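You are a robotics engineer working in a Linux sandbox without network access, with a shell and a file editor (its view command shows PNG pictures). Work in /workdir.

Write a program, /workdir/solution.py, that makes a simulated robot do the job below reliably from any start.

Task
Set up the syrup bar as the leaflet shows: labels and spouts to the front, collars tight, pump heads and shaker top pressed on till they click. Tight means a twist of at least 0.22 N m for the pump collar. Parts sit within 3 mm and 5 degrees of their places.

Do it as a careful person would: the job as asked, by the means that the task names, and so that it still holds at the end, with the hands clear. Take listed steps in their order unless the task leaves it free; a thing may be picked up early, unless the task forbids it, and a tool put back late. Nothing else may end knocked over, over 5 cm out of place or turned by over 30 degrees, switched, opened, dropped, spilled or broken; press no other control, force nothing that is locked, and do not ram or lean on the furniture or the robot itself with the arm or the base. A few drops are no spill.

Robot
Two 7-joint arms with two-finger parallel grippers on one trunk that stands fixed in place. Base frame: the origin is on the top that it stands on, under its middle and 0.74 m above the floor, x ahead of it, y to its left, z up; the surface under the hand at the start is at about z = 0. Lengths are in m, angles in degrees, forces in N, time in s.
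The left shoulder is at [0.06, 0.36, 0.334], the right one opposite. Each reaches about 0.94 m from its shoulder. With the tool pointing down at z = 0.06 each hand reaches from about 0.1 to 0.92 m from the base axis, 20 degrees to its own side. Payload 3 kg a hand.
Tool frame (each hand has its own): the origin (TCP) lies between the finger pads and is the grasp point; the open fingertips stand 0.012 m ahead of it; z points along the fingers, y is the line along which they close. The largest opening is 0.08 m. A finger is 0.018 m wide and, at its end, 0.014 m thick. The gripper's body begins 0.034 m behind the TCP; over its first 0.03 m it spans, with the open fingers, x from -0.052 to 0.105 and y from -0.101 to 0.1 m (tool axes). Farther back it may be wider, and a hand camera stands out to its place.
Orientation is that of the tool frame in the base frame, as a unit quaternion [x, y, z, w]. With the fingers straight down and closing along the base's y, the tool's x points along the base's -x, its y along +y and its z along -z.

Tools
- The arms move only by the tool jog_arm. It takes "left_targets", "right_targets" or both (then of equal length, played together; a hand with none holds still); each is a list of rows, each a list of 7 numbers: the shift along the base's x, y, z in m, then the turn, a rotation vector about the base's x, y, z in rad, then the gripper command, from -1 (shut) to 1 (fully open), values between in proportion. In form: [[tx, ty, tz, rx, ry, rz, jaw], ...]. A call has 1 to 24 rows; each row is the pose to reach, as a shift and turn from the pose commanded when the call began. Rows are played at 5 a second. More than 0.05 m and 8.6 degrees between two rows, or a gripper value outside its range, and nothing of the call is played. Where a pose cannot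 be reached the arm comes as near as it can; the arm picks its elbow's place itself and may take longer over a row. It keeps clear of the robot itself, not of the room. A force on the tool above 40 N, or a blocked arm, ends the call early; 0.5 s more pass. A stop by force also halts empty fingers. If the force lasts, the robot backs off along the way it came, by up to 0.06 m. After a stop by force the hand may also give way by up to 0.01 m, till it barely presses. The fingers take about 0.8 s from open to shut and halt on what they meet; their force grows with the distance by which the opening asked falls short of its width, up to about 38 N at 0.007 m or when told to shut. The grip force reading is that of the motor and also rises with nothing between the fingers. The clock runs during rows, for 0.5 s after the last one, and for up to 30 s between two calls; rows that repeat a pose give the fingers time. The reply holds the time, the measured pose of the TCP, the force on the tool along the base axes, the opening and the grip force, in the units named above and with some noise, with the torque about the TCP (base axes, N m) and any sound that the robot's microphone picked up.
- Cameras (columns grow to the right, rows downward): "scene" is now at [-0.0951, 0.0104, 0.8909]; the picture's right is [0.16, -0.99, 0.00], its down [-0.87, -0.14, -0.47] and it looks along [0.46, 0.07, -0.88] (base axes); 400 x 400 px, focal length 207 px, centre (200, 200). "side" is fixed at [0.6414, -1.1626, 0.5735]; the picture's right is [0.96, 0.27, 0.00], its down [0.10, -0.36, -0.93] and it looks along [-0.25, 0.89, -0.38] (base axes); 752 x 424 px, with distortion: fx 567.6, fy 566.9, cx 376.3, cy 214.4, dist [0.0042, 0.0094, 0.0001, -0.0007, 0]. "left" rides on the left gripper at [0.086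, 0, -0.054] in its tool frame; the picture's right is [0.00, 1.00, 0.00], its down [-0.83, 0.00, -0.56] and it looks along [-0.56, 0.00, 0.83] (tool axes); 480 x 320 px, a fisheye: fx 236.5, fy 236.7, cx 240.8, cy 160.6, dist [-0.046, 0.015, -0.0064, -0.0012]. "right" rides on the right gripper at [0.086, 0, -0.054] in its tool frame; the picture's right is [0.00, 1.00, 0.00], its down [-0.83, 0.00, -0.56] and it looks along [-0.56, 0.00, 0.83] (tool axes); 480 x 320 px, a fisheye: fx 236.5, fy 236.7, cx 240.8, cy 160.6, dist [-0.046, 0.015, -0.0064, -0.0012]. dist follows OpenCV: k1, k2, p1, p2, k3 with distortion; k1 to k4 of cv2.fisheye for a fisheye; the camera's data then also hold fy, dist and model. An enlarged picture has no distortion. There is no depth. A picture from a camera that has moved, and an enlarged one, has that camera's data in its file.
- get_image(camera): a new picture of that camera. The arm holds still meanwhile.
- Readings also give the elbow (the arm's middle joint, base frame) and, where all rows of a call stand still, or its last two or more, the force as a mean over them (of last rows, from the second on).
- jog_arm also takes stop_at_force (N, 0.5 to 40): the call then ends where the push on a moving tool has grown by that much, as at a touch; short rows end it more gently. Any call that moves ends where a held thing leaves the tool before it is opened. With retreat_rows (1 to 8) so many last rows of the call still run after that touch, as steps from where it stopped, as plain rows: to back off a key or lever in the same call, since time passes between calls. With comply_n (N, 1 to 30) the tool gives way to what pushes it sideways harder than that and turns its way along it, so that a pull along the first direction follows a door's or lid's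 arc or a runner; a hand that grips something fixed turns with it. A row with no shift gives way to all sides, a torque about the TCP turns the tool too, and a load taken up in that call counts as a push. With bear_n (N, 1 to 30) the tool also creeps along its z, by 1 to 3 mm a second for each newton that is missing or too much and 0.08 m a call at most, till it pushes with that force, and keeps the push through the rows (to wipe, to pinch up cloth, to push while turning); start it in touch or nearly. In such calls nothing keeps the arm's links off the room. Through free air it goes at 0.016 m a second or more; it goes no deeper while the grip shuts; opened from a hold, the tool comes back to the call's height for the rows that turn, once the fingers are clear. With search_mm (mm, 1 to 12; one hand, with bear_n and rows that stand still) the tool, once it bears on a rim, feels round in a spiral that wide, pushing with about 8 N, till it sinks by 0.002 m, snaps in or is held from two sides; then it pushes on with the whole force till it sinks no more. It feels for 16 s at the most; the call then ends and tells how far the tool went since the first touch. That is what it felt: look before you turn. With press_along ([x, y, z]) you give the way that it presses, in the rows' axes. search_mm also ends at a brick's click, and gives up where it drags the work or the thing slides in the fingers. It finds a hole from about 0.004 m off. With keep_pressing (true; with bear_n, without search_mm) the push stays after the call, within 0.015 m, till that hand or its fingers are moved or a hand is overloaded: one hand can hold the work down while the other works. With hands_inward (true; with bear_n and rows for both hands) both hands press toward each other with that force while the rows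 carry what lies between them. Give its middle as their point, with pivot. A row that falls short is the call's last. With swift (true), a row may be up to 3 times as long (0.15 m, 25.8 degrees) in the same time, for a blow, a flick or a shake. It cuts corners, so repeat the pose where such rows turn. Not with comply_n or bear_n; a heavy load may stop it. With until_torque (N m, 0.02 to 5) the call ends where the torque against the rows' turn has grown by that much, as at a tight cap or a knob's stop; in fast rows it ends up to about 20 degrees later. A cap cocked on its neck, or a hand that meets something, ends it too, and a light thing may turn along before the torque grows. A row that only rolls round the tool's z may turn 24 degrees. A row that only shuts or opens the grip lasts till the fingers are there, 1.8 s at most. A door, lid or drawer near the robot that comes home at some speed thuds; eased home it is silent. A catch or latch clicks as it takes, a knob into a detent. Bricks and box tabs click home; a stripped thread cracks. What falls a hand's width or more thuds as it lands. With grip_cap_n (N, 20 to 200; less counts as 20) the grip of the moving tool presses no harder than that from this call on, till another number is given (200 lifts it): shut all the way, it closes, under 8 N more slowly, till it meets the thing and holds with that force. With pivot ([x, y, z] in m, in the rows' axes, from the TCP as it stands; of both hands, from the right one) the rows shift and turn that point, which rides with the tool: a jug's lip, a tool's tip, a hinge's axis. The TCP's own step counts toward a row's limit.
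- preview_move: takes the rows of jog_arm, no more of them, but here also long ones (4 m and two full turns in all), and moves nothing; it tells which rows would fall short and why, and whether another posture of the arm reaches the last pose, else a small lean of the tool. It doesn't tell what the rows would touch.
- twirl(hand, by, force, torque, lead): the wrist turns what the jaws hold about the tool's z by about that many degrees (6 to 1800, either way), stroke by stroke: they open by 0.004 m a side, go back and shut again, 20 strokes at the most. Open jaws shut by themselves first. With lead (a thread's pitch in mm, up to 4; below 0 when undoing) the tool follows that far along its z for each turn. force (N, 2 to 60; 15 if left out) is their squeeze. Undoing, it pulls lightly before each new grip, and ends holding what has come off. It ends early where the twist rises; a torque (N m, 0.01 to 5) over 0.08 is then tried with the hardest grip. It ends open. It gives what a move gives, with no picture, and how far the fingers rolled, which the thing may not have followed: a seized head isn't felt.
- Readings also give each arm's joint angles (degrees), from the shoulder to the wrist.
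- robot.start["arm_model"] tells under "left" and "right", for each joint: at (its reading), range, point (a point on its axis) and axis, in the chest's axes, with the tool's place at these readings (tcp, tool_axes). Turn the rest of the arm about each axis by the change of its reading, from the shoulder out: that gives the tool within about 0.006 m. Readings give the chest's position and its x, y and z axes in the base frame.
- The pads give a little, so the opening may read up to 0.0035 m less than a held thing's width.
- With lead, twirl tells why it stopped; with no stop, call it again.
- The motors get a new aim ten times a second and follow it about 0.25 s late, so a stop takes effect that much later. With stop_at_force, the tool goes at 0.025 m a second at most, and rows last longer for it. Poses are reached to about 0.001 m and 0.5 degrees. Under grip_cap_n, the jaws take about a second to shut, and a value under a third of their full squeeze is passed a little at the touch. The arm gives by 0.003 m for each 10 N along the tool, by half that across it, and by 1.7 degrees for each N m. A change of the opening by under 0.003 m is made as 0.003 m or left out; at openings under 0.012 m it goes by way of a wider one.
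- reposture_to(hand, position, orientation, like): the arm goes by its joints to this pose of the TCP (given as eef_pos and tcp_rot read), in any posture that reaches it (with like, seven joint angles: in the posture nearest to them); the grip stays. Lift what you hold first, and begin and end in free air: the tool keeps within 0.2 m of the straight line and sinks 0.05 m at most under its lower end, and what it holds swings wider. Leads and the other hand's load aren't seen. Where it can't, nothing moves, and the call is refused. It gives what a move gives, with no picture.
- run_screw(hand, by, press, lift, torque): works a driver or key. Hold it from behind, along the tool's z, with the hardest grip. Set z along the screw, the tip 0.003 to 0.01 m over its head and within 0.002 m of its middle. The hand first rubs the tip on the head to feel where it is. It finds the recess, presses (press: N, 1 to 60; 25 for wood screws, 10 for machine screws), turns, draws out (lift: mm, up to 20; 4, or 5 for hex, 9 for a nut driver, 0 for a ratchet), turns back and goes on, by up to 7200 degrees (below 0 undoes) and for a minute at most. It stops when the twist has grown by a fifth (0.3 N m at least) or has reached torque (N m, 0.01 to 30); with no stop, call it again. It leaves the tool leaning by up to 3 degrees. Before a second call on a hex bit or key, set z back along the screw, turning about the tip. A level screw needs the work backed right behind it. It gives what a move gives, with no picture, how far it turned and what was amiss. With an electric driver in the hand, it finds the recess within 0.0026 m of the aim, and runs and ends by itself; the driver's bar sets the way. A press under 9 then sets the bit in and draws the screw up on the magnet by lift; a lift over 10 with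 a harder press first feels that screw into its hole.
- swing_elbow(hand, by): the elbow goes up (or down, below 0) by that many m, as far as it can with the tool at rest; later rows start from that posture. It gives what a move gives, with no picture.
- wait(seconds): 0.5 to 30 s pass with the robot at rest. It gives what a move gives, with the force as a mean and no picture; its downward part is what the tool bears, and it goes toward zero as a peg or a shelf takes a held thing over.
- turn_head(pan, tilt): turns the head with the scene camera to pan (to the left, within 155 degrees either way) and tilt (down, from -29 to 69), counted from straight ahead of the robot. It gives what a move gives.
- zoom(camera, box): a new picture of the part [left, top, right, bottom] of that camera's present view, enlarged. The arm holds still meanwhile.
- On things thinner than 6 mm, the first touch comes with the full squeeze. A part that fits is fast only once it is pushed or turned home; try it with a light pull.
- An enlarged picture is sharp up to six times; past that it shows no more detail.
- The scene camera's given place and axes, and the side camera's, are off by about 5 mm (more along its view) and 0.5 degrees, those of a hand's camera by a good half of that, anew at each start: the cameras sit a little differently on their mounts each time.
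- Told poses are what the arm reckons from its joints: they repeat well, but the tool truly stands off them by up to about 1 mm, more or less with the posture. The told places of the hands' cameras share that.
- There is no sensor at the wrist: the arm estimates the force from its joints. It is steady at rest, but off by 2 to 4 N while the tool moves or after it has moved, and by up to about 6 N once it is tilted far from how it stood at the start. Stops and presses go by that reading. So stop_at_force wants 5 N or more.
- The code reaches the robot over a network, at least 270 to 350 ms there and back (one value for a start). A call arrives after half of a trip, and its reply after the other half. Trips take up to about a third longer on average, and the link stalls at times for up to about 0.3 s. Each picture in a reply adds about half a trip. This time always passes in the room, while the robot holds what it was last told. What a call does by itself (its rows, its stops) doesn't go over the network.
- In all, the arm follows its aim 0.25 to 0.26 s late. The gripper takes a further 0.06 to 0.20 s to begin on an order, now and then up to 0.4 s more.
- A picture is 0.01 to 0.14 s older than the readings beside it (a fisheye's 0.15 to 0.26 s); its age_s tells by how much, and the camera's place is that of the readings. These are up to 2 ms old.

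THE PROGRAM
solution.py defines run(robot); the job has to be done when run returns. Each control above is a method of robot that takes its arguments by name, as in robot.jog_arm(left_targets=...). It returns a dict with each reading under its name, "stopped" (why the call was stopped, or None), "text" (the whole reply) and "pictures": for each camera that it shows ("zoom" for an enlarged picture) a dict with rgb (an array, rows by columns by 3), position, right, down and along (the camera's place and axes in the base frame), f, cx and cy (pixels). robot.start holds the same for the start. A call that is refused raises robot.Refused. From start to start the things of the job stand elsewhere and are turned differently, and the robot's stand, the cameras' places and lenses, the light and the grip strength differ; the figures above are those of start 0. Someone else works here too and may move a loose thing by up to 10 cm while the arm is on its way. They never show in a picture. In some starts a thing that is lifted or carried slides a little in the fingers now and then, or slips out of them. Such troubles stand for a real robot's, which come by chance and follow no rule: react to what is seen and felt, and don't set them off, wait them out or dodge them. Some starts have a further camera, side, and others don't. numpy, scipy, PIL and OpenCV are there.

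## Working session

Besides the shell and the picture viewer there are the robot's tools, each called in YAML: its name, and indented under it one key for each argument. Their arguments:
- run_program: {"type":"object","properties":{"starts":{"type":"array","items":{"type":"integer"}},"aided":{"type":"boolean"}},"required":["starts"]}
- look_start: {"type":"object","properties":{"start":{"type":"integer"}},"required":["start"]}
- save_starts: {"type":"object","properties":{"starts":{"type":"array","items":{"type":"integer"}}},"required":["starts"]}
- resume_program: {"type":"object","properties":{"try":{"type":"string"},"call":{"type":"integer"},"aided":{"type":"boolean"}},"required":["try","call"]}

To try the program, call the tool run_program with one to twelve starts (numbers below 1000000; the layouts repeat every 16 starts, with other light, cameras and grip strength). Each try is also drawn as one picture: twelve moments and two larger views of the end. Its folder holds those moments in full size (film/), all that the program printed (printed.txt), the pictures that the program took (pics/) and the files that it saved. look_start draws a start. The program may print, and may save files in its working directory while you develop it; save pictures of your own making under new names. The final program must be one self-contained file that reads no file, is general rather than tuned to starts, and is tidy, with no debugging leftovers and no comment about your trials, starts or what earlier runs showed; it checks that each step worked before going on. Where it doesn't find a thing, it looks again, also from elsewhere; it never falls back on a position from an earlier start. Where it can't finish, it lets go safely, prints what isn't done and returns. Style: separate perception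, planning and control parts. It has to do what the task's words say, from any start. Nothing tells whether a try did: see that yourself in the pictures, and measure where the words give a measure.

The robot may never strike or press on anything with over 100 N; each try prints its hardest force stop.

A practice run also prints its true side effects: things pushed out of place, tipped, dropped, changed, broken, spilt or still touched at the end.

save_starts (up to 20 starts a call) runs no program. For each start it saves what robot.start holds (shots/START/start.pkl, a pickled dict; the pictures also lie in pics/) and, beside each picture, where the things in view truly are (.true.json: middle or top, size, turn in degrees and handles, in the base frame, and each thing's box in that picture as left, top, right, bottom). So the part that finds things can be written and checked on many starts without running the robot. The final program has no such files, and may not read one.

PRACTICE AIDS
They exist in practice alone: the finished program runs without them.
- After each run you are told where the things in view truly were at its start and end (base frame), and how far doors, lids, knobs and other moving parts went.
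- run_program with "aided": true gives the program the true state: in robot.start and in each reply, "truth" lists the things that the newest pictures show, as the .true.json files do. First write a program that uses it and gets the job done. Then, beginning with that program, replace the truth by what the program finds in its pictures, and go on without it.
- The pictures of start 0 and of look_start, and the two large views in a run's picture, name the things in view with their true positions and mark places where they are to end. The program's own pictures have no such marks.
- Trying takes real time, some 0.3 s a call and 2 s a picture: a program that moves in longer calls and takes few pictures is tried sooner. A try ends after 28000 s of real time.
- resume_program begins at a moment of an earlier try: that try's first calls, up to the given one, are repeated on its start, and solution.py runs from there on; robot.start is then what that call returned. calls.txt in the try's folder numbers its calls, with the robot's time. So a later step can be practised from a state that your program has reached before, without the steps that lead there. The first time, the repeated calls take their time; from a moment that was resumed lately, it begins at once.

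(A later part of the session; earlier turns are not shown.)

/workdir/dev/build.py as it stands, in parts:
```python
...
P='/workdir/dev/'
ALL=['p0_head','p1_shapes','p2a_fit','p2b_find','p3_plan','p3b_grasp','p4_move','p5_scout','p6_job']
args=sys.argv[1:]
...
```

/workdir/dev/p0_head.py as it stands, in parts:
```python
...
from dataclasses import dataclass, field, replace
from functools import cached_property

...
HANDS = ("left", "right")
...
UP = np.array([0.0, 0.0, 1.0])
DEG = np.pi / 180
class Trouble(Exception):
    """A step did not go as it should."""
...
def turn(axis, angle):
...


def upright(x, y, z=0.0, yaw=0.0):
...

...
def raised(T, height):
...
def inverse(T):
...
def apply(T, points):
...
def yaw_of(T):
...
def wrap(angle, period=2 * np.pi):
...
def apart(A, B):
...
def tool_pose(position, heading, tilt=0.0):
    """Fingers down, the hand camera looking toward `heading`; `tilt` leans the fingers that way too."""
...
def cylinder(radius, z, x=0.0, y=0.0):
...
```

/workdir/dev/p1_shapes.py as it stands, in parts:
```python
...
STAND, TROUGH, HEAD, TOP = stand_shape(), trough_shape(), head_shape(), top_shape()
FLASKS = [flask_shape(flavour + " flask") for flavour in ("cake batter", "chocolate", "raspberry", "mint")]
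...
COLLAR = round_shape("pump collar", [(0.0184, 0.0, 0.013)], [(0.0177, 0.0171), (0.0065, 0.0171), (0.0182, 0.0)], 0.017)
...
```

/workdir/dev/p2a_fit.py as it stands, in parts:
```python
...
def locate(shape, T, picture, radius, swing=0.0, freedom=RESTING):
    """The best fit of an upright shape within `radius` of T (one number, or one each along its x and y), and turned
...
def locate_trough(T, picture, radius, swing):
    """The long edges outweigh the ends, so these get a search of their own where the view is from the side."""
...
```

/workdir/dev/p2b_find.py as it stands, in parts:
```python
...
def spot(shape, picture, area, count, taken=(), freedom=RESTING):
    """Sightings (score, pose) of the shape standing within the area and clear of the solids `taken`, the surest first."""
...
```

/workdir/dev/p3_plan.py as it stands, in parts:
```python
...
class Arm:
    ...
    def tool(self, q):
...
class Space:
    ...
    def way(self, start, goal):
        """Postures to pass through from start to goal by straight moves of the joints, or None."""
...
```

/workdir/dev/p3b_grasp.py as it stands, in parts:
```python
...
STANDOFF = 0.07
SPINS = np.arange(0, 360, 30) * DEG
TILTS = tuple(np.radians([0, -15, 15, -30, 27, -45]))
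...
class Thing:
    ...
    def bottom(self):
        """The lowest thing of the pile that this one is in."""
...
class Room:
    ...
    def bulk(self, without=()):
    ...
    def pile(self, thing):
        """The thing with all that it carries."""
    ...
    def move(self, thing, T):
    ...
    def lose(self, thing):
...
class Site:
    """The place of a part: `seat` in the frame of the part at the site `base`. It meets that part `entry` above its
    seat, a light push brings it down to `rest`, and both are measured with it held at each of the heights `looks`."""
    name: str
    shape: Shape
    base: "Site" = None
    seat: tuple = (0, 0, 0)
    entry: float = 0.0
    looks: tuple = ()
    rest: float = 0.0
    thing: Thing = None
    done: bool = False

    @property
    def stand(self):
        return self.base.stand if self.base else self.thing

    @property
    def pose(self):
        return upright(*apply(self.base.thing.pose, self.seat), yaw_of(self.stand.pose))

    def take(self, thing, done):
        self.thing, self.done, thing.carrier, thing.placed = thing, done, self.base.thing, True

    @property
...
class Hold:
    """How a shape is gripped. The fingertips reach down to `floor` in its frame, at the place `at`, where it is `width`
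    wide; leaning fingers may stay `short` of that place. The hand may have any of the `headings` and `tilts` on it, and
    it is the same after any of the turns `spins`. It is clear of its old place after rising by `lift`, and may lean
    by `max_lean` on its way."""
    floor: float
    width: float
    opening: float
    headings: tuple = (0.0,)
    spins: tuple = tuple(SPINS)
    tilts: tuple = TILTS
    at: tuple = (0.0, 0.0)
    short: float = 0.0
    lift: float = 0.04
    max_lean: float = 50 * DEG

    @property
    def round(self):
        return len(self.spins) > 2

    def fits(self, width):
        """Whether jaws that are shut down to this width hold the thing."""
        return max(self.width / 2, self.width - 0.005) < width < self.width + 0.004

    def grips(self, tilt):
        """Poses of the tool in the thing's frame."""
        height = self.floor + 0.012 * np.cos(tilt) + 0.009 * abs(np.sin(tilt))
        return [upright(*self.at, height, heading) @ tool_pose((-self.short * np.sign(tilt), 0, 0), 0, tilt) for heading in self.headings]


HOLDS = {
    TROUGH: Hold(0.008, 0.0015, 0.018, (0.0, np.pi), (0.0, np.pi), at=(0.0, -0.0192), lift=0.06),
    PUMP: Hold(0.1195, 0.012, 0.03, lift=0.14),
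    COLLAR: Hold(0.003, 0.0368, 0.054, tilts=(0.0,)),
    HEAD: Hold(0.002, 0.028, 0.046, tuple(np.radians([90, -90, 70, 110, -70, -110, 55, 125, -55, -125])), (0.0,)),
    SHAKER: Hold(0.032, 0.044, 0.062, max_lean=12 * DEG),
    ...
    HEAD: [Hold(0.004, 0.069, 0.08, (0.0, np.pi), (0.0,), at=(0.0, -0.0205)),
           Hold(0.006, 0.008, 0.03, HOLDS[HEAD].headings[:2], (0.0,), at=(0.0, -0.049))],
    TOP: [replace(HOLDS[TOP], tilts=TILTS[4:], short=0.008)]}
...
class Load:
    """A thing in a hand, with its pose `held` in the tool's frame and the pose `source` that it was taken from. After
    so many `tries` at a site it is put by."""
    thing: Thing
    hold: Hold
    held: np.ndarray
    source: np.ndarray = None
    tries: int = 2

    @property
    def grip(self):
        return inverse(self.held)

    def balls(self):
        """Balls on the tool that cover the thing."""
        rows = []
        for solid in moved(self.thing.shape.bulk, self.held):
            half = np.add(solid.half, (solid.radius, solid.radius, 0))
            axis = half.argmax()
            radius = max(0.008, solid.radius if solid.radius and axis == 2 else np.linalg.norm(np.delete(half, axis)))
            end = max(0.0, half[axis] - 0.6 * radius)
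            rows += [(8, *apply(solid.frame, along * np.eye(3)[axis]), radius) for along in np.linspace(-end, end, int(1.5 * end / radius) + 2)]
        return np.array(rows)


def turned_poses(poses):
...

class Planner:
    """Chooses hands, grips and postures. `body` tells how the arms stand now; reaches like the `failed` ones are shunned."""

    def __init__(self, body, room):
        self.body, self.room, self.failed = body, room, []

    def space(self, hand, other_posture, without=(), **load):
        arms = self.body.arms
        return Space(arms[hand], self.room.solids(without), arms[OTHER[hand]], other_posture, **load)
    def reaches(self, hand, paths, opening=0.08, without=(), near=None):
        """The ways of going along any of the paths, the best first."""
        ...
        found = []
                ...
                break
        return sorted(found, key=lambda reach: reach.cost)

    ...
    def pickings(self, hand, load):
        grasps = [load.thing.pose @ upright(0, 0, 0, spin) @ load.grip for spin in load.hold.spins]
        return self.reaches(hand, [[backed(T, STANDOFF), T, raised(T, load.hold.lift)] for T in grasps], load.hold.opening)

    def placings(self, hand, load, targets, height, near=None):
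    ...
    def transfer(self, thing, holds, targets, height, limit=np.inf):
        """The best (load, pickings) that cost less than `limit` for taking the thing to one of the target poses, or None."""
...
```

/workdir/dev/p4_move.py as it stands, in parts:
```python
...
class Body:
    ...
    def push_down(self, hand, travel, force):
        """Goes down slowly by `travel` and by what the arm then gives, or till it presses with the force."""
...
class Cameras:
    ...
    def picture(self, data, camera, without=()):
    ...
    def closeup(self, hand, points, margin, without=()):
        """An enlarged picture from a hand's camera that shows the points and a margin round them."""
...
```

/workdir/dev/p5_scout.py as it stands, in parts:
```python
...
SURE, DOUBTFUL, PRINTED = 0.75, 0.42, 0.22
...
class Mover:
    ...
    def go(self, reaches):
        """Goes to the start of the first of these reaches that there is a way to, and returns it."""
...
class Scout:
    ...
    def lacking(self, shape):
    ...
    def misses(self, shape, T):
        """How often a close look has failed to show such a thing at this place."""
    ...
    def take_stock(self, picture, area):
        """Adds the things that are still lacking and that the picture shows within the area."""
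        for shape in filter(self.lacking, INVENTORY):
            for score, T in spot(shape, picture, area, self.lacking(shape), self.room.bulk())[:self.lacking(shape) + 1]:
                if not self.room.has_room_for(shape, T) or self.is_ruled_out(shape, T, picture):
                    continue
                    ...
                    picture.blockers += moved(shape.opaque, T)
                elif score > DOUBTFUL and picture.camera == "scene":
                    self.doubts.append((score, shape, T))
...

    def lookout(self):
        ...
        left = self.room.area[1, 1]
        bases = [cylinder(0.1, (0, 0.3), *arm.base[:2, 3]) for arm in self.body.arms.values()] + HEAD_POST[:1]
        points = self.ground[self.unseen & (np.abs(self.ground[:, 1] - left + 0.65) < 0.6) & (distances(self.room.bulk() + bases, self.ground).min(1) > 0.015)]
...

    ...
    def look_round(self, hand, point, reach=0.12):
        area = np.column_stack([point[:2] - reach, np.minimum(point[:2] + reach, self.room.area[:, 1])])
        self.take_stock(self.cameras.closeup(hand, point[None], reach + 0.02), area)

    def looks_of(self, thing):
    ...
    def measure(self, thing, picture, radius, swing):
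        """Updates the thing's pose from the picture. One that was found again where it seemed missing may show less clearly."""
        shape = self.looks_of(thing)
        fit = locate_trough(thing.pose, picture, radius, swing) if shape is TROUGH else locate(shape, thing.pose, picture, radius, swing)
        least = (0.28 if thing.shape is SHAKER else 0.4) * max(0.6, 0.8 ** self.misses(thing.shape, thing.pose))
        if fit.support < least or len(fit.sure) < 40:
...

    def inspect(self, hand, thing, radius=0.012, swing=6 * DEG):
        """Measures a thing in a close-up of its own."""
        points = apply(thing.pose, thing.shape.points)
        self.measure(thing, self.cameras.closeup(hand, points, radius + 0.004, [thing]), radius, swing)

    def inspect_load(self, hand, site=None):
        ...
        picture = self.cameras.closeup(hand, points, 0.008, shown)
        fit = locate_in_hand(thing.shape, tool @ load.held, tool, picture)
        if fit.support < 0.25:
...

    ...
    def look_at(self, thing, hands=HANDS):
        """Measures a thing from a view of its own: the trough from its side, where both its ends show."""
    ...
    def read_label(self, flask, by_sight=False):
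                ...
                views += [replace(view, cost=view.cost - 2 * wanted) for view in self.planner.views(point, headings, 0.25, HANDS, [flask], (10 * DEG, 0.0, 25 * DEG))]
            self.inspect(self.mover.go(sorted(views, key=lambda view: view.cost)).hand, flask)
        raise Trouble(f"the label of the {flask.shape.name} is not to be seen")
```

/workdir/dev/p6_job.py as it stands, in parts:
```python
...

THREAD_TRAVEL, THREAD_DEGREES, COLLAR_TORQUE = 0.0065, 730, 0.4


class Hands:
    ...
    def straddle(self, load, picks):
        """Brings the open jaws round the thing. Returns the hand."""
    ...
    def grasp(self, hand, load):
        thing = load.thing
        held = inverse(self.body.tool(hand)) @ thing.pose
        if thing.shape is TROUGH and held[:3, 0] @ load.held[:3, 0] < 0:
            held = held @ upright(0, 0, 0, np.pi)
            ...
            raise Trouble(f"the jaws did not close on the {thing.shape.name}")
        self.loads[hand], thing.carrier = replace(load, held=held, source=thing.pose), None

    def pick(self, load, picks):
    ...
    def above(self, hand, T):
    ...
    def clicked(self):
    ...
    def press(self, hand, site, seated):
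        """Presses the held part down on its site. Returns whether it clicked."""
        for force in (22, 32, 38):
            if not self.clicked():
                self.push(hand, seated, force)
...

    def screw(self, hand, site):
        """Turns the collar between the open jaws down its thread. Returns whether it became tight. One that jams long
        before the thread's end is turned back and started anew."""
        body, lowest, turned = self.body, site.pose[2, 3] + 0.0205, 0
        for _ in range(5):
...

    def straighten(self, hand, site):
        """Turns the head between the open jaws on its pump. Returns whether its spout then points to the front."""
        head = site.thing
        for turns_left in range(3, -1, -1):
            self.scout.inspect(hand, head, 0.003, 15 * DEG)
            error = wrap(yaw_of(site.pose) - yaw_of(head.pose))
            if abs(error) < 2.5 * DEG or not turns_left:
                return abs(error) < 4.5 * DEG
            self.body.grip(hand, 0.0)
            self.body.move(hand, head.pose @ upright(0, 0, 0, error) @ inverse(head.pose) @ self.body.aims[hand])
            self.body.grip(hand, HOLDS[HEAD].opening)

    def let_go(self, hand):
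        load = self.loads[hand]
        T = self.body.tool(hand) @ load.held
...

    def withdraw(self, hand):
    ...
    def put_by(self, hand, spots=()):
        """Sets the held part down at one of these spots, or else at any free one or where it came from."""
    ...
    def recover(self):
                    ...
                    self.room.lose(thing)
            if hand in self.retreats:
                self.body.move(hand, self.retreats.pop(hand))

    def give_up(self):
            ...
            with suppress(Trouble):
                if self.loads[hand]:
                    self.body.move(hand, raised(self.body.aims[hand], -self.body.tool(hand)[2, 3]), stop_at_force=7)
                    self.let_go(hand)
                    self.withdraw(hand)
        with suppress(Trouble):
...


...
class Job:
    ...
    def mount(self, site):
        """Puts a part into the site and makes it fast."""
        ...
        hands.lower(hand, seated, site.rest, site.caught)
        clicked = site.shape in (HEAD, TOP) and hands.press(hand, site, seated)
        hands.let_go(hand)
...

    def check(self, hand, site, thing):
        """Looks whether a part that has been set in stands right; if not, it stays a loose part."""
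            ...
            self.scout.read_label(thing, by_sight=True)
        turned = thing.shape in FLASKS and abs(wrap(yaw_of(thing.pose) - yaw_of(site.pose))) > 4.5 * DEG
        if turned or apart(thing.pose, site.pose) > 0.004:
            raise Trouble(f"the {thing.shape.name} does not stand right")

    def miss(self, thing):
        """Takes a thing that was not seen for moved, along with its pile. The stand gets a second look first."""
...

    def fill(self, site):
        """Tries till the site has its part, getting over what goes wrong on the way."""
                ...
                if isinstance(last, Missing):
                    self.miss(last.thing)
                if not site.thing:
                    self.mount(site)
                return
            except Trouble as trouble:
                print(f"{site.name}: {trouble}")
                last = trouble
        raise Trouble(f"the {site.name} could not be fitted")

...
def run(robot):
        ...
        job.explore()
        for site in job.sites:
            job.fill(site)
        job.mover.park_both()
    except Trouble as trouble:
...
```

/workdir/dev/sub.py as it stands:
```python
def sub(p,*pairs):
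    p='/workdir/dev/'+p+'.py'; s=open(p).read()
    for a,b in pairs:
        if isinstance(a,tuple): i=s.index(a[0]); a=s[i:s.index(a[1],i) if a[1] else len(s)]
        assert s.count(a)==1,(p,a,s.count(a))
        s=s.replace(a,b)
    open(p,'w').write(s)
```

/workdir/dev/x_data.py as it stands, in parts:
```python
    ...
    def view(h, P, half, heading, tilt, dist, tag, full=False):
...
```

```bash
cd /workdir; export OMP_NUM_THREADS=1 OPENBLAS_NUM_THREADS=1
python3 - <<'E'
exec(open('/workdir/dev/sub.py').read())
sub('p3b_grasp',
('''    thing: Thing = None
    done: bool = False
''','''    thing: Thing = None
    fast: bool = False
    done: bool = False
'''),
('''    def take(self, thing, done):
        self.thing, self.done, thing.carrier, thing.placed = thing, done, self.base.thing, True
''','''    def take(self, thing):
        self.thing, thing.carrier, thing.placed = thing, self.base.thing, True

    def vacate(self):
        self.thing.carrier, self.thing.placed = None, False
        self.thing, self.fast, self.done = None, False, False

    def twist(self, thing):
        """By how much the part has to be turned to face the front."""
        return wrap(yaw_of(self.pose) - yaw_of(thing.pose))
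'''),
('''    seat, a light push brings it down to `rest`, and both are measured with it held at each of the heights `looks`."""''',
 '''    seat, a light push brings it down to `rest`, and both are measured with it held at each of the heights `looks`.
    A part is `fast` once it has clicked or is tight."""'''),
('''    it is the same after any of the turns `spins`. It is clear of its old place after rising by `lift`, and may lean
    by `max_lean` on its way."""''','''    it is the same after any of the turns `spins`. Jaws that come turned by one of the `skews` turn the thing into line
    as they close. It is clear of its old place after rising by `lift`, and may lean by `max_lean` on its way."""'''),
('''    at: tuple = (0.0, 0.0)
''','''    skews: tuple = (0.0,)
    at: tuple = (0.0, 0.0)
'''),
('''           Hold(0.006, 0.008, 0.03, HOLDS[HEAD].headings[:2], (0.0,), at=(0.0, -0.049))],''',
 '''           Hold(0.006, 0.008, 0.03, HOLDS[HEAD].headings[:2], (0.0,), TILTS + (-50 * DEG,), (0.0, 15 * DEG, -15 * DEG), (0.0, -0.049))],'''),
('''    """A thing in a hand, with its pose `held` in the tool's frame and the pose `source` that it was taken from. After
    so many `tries` at a site it is put by."""''','''    """A thing in a hand, with its pose `held` in the tool's frame and the pose `source` that it was taken from. After
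    so many `tries` at a site it is put by. Once `jolted`, it may have swung between the pads."""'''),
('''    tries: int = 2
''','''    tries: int = 2
    jolted: bool = False
'''),
('''        grasps = [load.thing.pose @ upright(0, 0, 0, spin) @ load.grip for spin in load.hold.spins]
''','''        grasps = [load.thing.pose @ upright(0, 0, 0, spin) @ load.grip for spin in load.hold.spins]
        grasps = [pose(T[:3, 3], turn("z", skew) @ T[:3, :3]) for T in grasps for skew in load.hold.skews]
'''))
sub('p5_scout',
('''        fit = locate_trough(thing.pose, picture, radius, swing) if shape is TROUGH else locate(shape, thing.pose, picture, radius, swing)
''','''        fit = {TROUGH: locate_trough, HEAD: locate_head}.get(shape, partial(locate, shape))(thing.pose, picture, radius, swing)
'''),
('''        points = apply(thing.pose, thing.shape.points)
        self.measure(''','''        poses = turned_poses([thing.pose]) if thing.shape is HEAD else [thing.pose]
        points = np.vstack([apply(T, thing.shape.points) for T in poses])
        self.measure('''),
('tool @ load.held, tool, picture)','tool @ load.held, tool, picture, load.jolted)'),
('''        area = np.column_stack([point[:2] - reach, np.minimum(point[:2] + reach, self.room.area[:, 1])])
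        self.take_stock(self.cameras.closeup(hand, point[None], reach + 0.02), area)
''','''        area = np.column_stack([point[:2] - reach, np.minimum(point[:2] + reach, self.room.area[:, 1])])
        self.take_stock(self.cameras.closeup(hand, point[None], reach + 0.02), area)
'''),
('''            for score, T in spot(shape, picture, area, self.lacking(shape), self.room.bulk())[:self.lacking(shape) + 1]:
''','''            for score, T in spot(shape, picture, around, self.lacking(shape), self.room.bulk())[:self.lacking(shape) + 1]:
'''),
('''        """Adds the things that are still lacking and that the picture shows within the area."""
''','''        """Adds the things that are still lacking and that the picture shows in and about the area."""
        around = np.clip(area + [-0.06, 0.06], *self.room.area.T[..., None])
'''),
('''                elif score > DOUBTFUL and picture.camera == "scene":''','''                elif score > DOUBTFUL and (picture.camera == "scene" or apart(T, upright(*area.mean(1))) > 0.07):'''),
('cylinder(0.1, (0, 0.3), *arm.base[:2, 3])','cylinder(0.085, (0, 0.3), *arm.base[:2, 3])'))
sub('p0_head',('import cached_property','import cached_property, partial'))
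sub('p6_job',
('''        held = inverse(self.body.tool(hand)) @ thing.pose
''','''        held = load.held if any(load.hold.skews) else inverse(self.body.tool(hand)) @ thing.pose
'''),
('''        self.loads[hand], thing.carrier = replace(load, held=held, source=thing.pose), None
''','''        jolted = thing.shape is TROUGH or load.hold is not HOLDS[thing.shape]
        self.loads[hand], thing.carrier = replace(load, held=held, source=thing.pose, jolted=jolted), None
'''),
('''        for force in (22, 32, 38):
''','''        for force in PRESSES:
'''),
('THREAD_TRAVEL, THREAD_DEGREES, COLLAR_TORQUE = 0.0065, 730, 0.4\n','THREAD_TRAVEL, THREAD_DEGREES, COLLAR_TORQUE = 0.0065, 730, 0.4\nPRESSES = (22, 33)\n'),
(('    def screw(self','        body, lowest'),'''    def press_by_fingertips(self, site):
        """Presses once more on the part that sits at the site. Returns whether it clicked."""
        body, lid = self.body, site.pose[:3, 3] + (site.shape.points[:, 2].max() + 0.012) * UP
        paths = [[tool_pose(lid + height * UP, heading) for height in (STANDOFF, 0.0)] for heading in SPINS]
        reach = self.mover.go(cheapest_first(reach for hand in HANDS for reach in self.planner.reaches(hand, paths, 0.0, self.room.pile(site.base.thing))))
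        hand, self.retreats[reach.hand] = reach.hand, reach.path[0]
        body.grip(hand, 0.002)
        body.move(hand, raised(reach.path[1], site.entry + 0.003), stop_at_force=8)
        body.sounds.clear()
        for force in PRESSES:
            if not self.clicked():
                body.push_down(hand, self.above(hand, reach.path[1]), force)
        self.withdraw(hand)
        body.grip(hand, 0.06)
        return self.clicked()

    def screw(self, hand, site):
        """Turns the collar between the open jaws down its thread. Returns whether it became tight. One that jams long
        before the thread's end is turned back and started anew."""
'''),
(('    def straighten(self','    def let_go'),'''    def straighten(self, hand, site):
        """Turns the head between the open jaws on its pump till its spout points to the front."""
        head = site.thing
        for _ in range(3):
            self.scout.inspect(hand, head, 0.003, 15 * DEG)
            if abs(site.twist(head)) < 2.5 * DEG:
                return
            turned = head.pose @ upright(0, 0, 0, site.twist(head))
            self.body.grip(hand, 0.0)
            self.body.move(hand, turned @ inverse(head.pose) @ self.body.aims[hand])
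            self.body.grip(hand, HOLDS[HEAD].opening)
            head.pose = turned

'''),
('''            if hand in self.retreats:
                self.body.move''','''            if self.loads[hand]:
                self.loads[hand].jolted = True
            if hand in self.retreats:
                self.body.move'''),
(('        clicked = site.shape in (HEAD, TOP)','    def check(self'),'''        site.fast = site.shape in (HEAD, TOP) and hands.press(hand, site, seated)
        hands.let_go(hand)
        thing.pose = upright(*site.pose[:3, 3], yaw_of(thing.pose))
        if site.shape not in (COLLAR, HEAD, TOP):
            hands.withdraw(hand)
            self.check(hand, site, thing)
            site.take(thing)
            site.done = True
            return
        site.take(thing)
        if site.shape is COLLAR:
            site.done = hands.screw(hand, site)
        elif site.shape is HEAD:
            hands.straighten(hand, site)
        hands.withdraw(hand)

    def review(self, site):
        """Looks at a head or a top from above. Presses it again if it has not clicked, and turns a head right."""
        thing = site.thing
        site.fast = site.fast or self.hands.press_by_fingertips(site)
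        for _ in range(3):
            self.scout.look_at(thing)
            site.done = site.fast and (site.shape is TOP or abs(site.twist(thing)) < 3.5 * DEG)
            if site.done or not site.fast:
                return
            plan = self.planner.transfer(thing, [HOLDS[HEAD]], site.targets, site.looks[0])
            if not plan:
                raise Trouble("the pump head is out of reach")
            hand = self.hands.straddle(*plan)
            self.hands.straighten(hand, site)
            self.hands.withdraw(hand)

'''),
('''        turned = thing.shape in FLASKS and abs(wrap(yaw_of(thing.pose) - yaw_of(site.pose))) > 4.5 * DEG
''','''        turned = thing.shape in FLASKS and abs(site.twist(thing)) > 4.5 * DEG
'''),
(('    def miss(self','    def fill(self'),'''    def miss(self, thing, site):
        """Takes a thing that was not seen for moved, along with its pile. What is on the stand gets a second look
        first, and then a part just set on is taken to have fallen off."""
        if thing.bottom.shape is STAND and self.scout.misses(thing.shape, thing.pose) < 2:
            return
        if thing is site.thing and not site.fast:
            site.vacate()
        for hand in filter(self.hands.loads.get, HANDS):
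            self.hands.put_by(hand)
        self.room.lose(thing.bottom)

'''),
('self.miss(last.thing)','self.miss(last.thing, site)'),
('''                    self.mount(site)
                return
''','''                    self.mount(site)
                if site.shape in (HEAD, TOP):
                    self.review(site)
                return
'''),
('''        for site in job.sites:
            job.fill(site)
''','''        for site in job.sites + [site for site in job.sites if site.shape is HEAD]:
            job.fill(site)
'''))
s=open('/workdir/dev/p3b_grasp.py').read()
s=s.replace('sorted(found, key=lambda reach: reach.cost)','cheapest_first(found)').replace('''class Planner:''','''def cheapest_first(reaches):
    return sorted(reaches, key=lambda reach: reach.cost)


class Planner:''')
open('/workdir/dev/p3b_grasp.py','w').write(s)
sub('p5_scout',('sorted(views, key=lambda view: view.cost)','cheapest_first(views)'))
E
cat dev/smoke.py | head -40; cat dev/build.py; cat dev/x3.py | head -30; cat runs/027_start105/printed.txt | head
```

```text
# offline smoke test of solution.py: a fake robot that refuses everything
import pickle,os,sys,tempfile
os.chdir(tempfile.mkdtemp()); g={}; exec(compile(open('/workdir/solution.py').read(),'solution.py','exec'),g)
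class R:
    start=pickle.load(open('/workdir/shots/0/start.pkl','rb'))
    class Refused(Exception): pass
    def __getattr__(s,n):
        def f(**k): raise R.Refused('no')
        return f
g['run'](R())
if os.path.exists('log.txt'): print(open('log.txt').read()[-300:])
import sys
# usage: build.py final | build.py part1 part2 ... (dev build with logger)
P='/workdir/dev/'
ALL=['p0_head','p1_shapes','p2a_fit','p2b_find','p3_plan','p3b_grasp','p4_move','p5_scout','p6_job']
args=sys.argv[1:]
if args==['final']: parts=ALL
elif args and args[0]=='dev': parts=ALL+['devtail']+args[1:]
else: parts=args
open('/workdir/solution.py','w').write(''.join(open(P+p+'.py').read() for p in parts))

def experiment(robot):
    job = Job(robot); body = job.body; h = 'right'; rng = np.random.default_rng(0); out = []
    job.room.unknown_height = .15
    job.mover.park('left'); job.mover.go(job.planner.reaches(h, [[tool_pose((0.43, -0.05, 0.22), 0.5)]]))
    for mode in ('one', 'hold3', 'slow', 'wait', 'force'):
        cmd = np.zeros(3); rec = []
        for k in range(14):
            d = rng.normal(size=3) * (0.0005, 0.002, 0.008)[k % 3] - 0.3 * cmd; cmd += d; s = np.r_[d, 0, 0, 0]
            rows = {'one': [s], 'hold3': [s] * 4, 'slow': [s * t for t in (.3, .55, .75, .88, .96, 1)], 'wait': [s], 'force': [s]}[mode]
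            body.jog(h, rows, **({'stop_at_force': 15} if mode == 'force' else {}))
            if mode == 'wait': body.call('wait', seconds=1.5)
            rec.append(body.tool(h)[:3, 3] - cmd)
        rec = np.array(rec); e = (rec - rec.mean(0)) * 1000
        log('RES', mode, 'sd', e.std(0), 'max', np.abs(e).max(0), 'small', e[0::3].std(0), 'mid', e[1::3].std(0), 'big', e[2::3].std(0))
    body.jog(h, [[0, 0.02, 0, 0, 0, 0]]); rec = [body.tool(h)[:3, 3]]
    for k in range(8): body.call('wait', seconds=.5); rec.append(body.tool(h)[:3, 3])
    for k in range(6): body.jog(h, np.zeros((1, 6))); rec.append(body.tool(h)[:3, 3])
    log('RES', ((rec - rec[0]) * 1000).T.round(1).tolist(), repr(body.readings[h + '_tcp_rot']), repr(body.readings[h + '_eef_pos']))
Stopped: the sprinkle shaker could not be fitted.
Not done, or not confirmed: sprinkle shaker, shaker top.
```

```bash
cd /workdir && wc -l dev/p*.py && ls runs | tail -15
```

```text
   129 dev/p0_head.py
   173 dev/p1_shapes.py
   305 dev/p2a_fit.py
   152 dev/p2b_find.py
   309 dev/p3_plan.py
   344 dev/p3b_grasp.py
   156 dev/p4_move.py
   298 dev/p5_scout.py
   404 dev/p6_job.py
  2270 total
027_start105
027_start96
027_start97
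028_start112
028_start114
028_start115
028_start116
028_start118
028_start119
028_start120
028_start122
028_start123
028_start124
028_start125
028_start126
```

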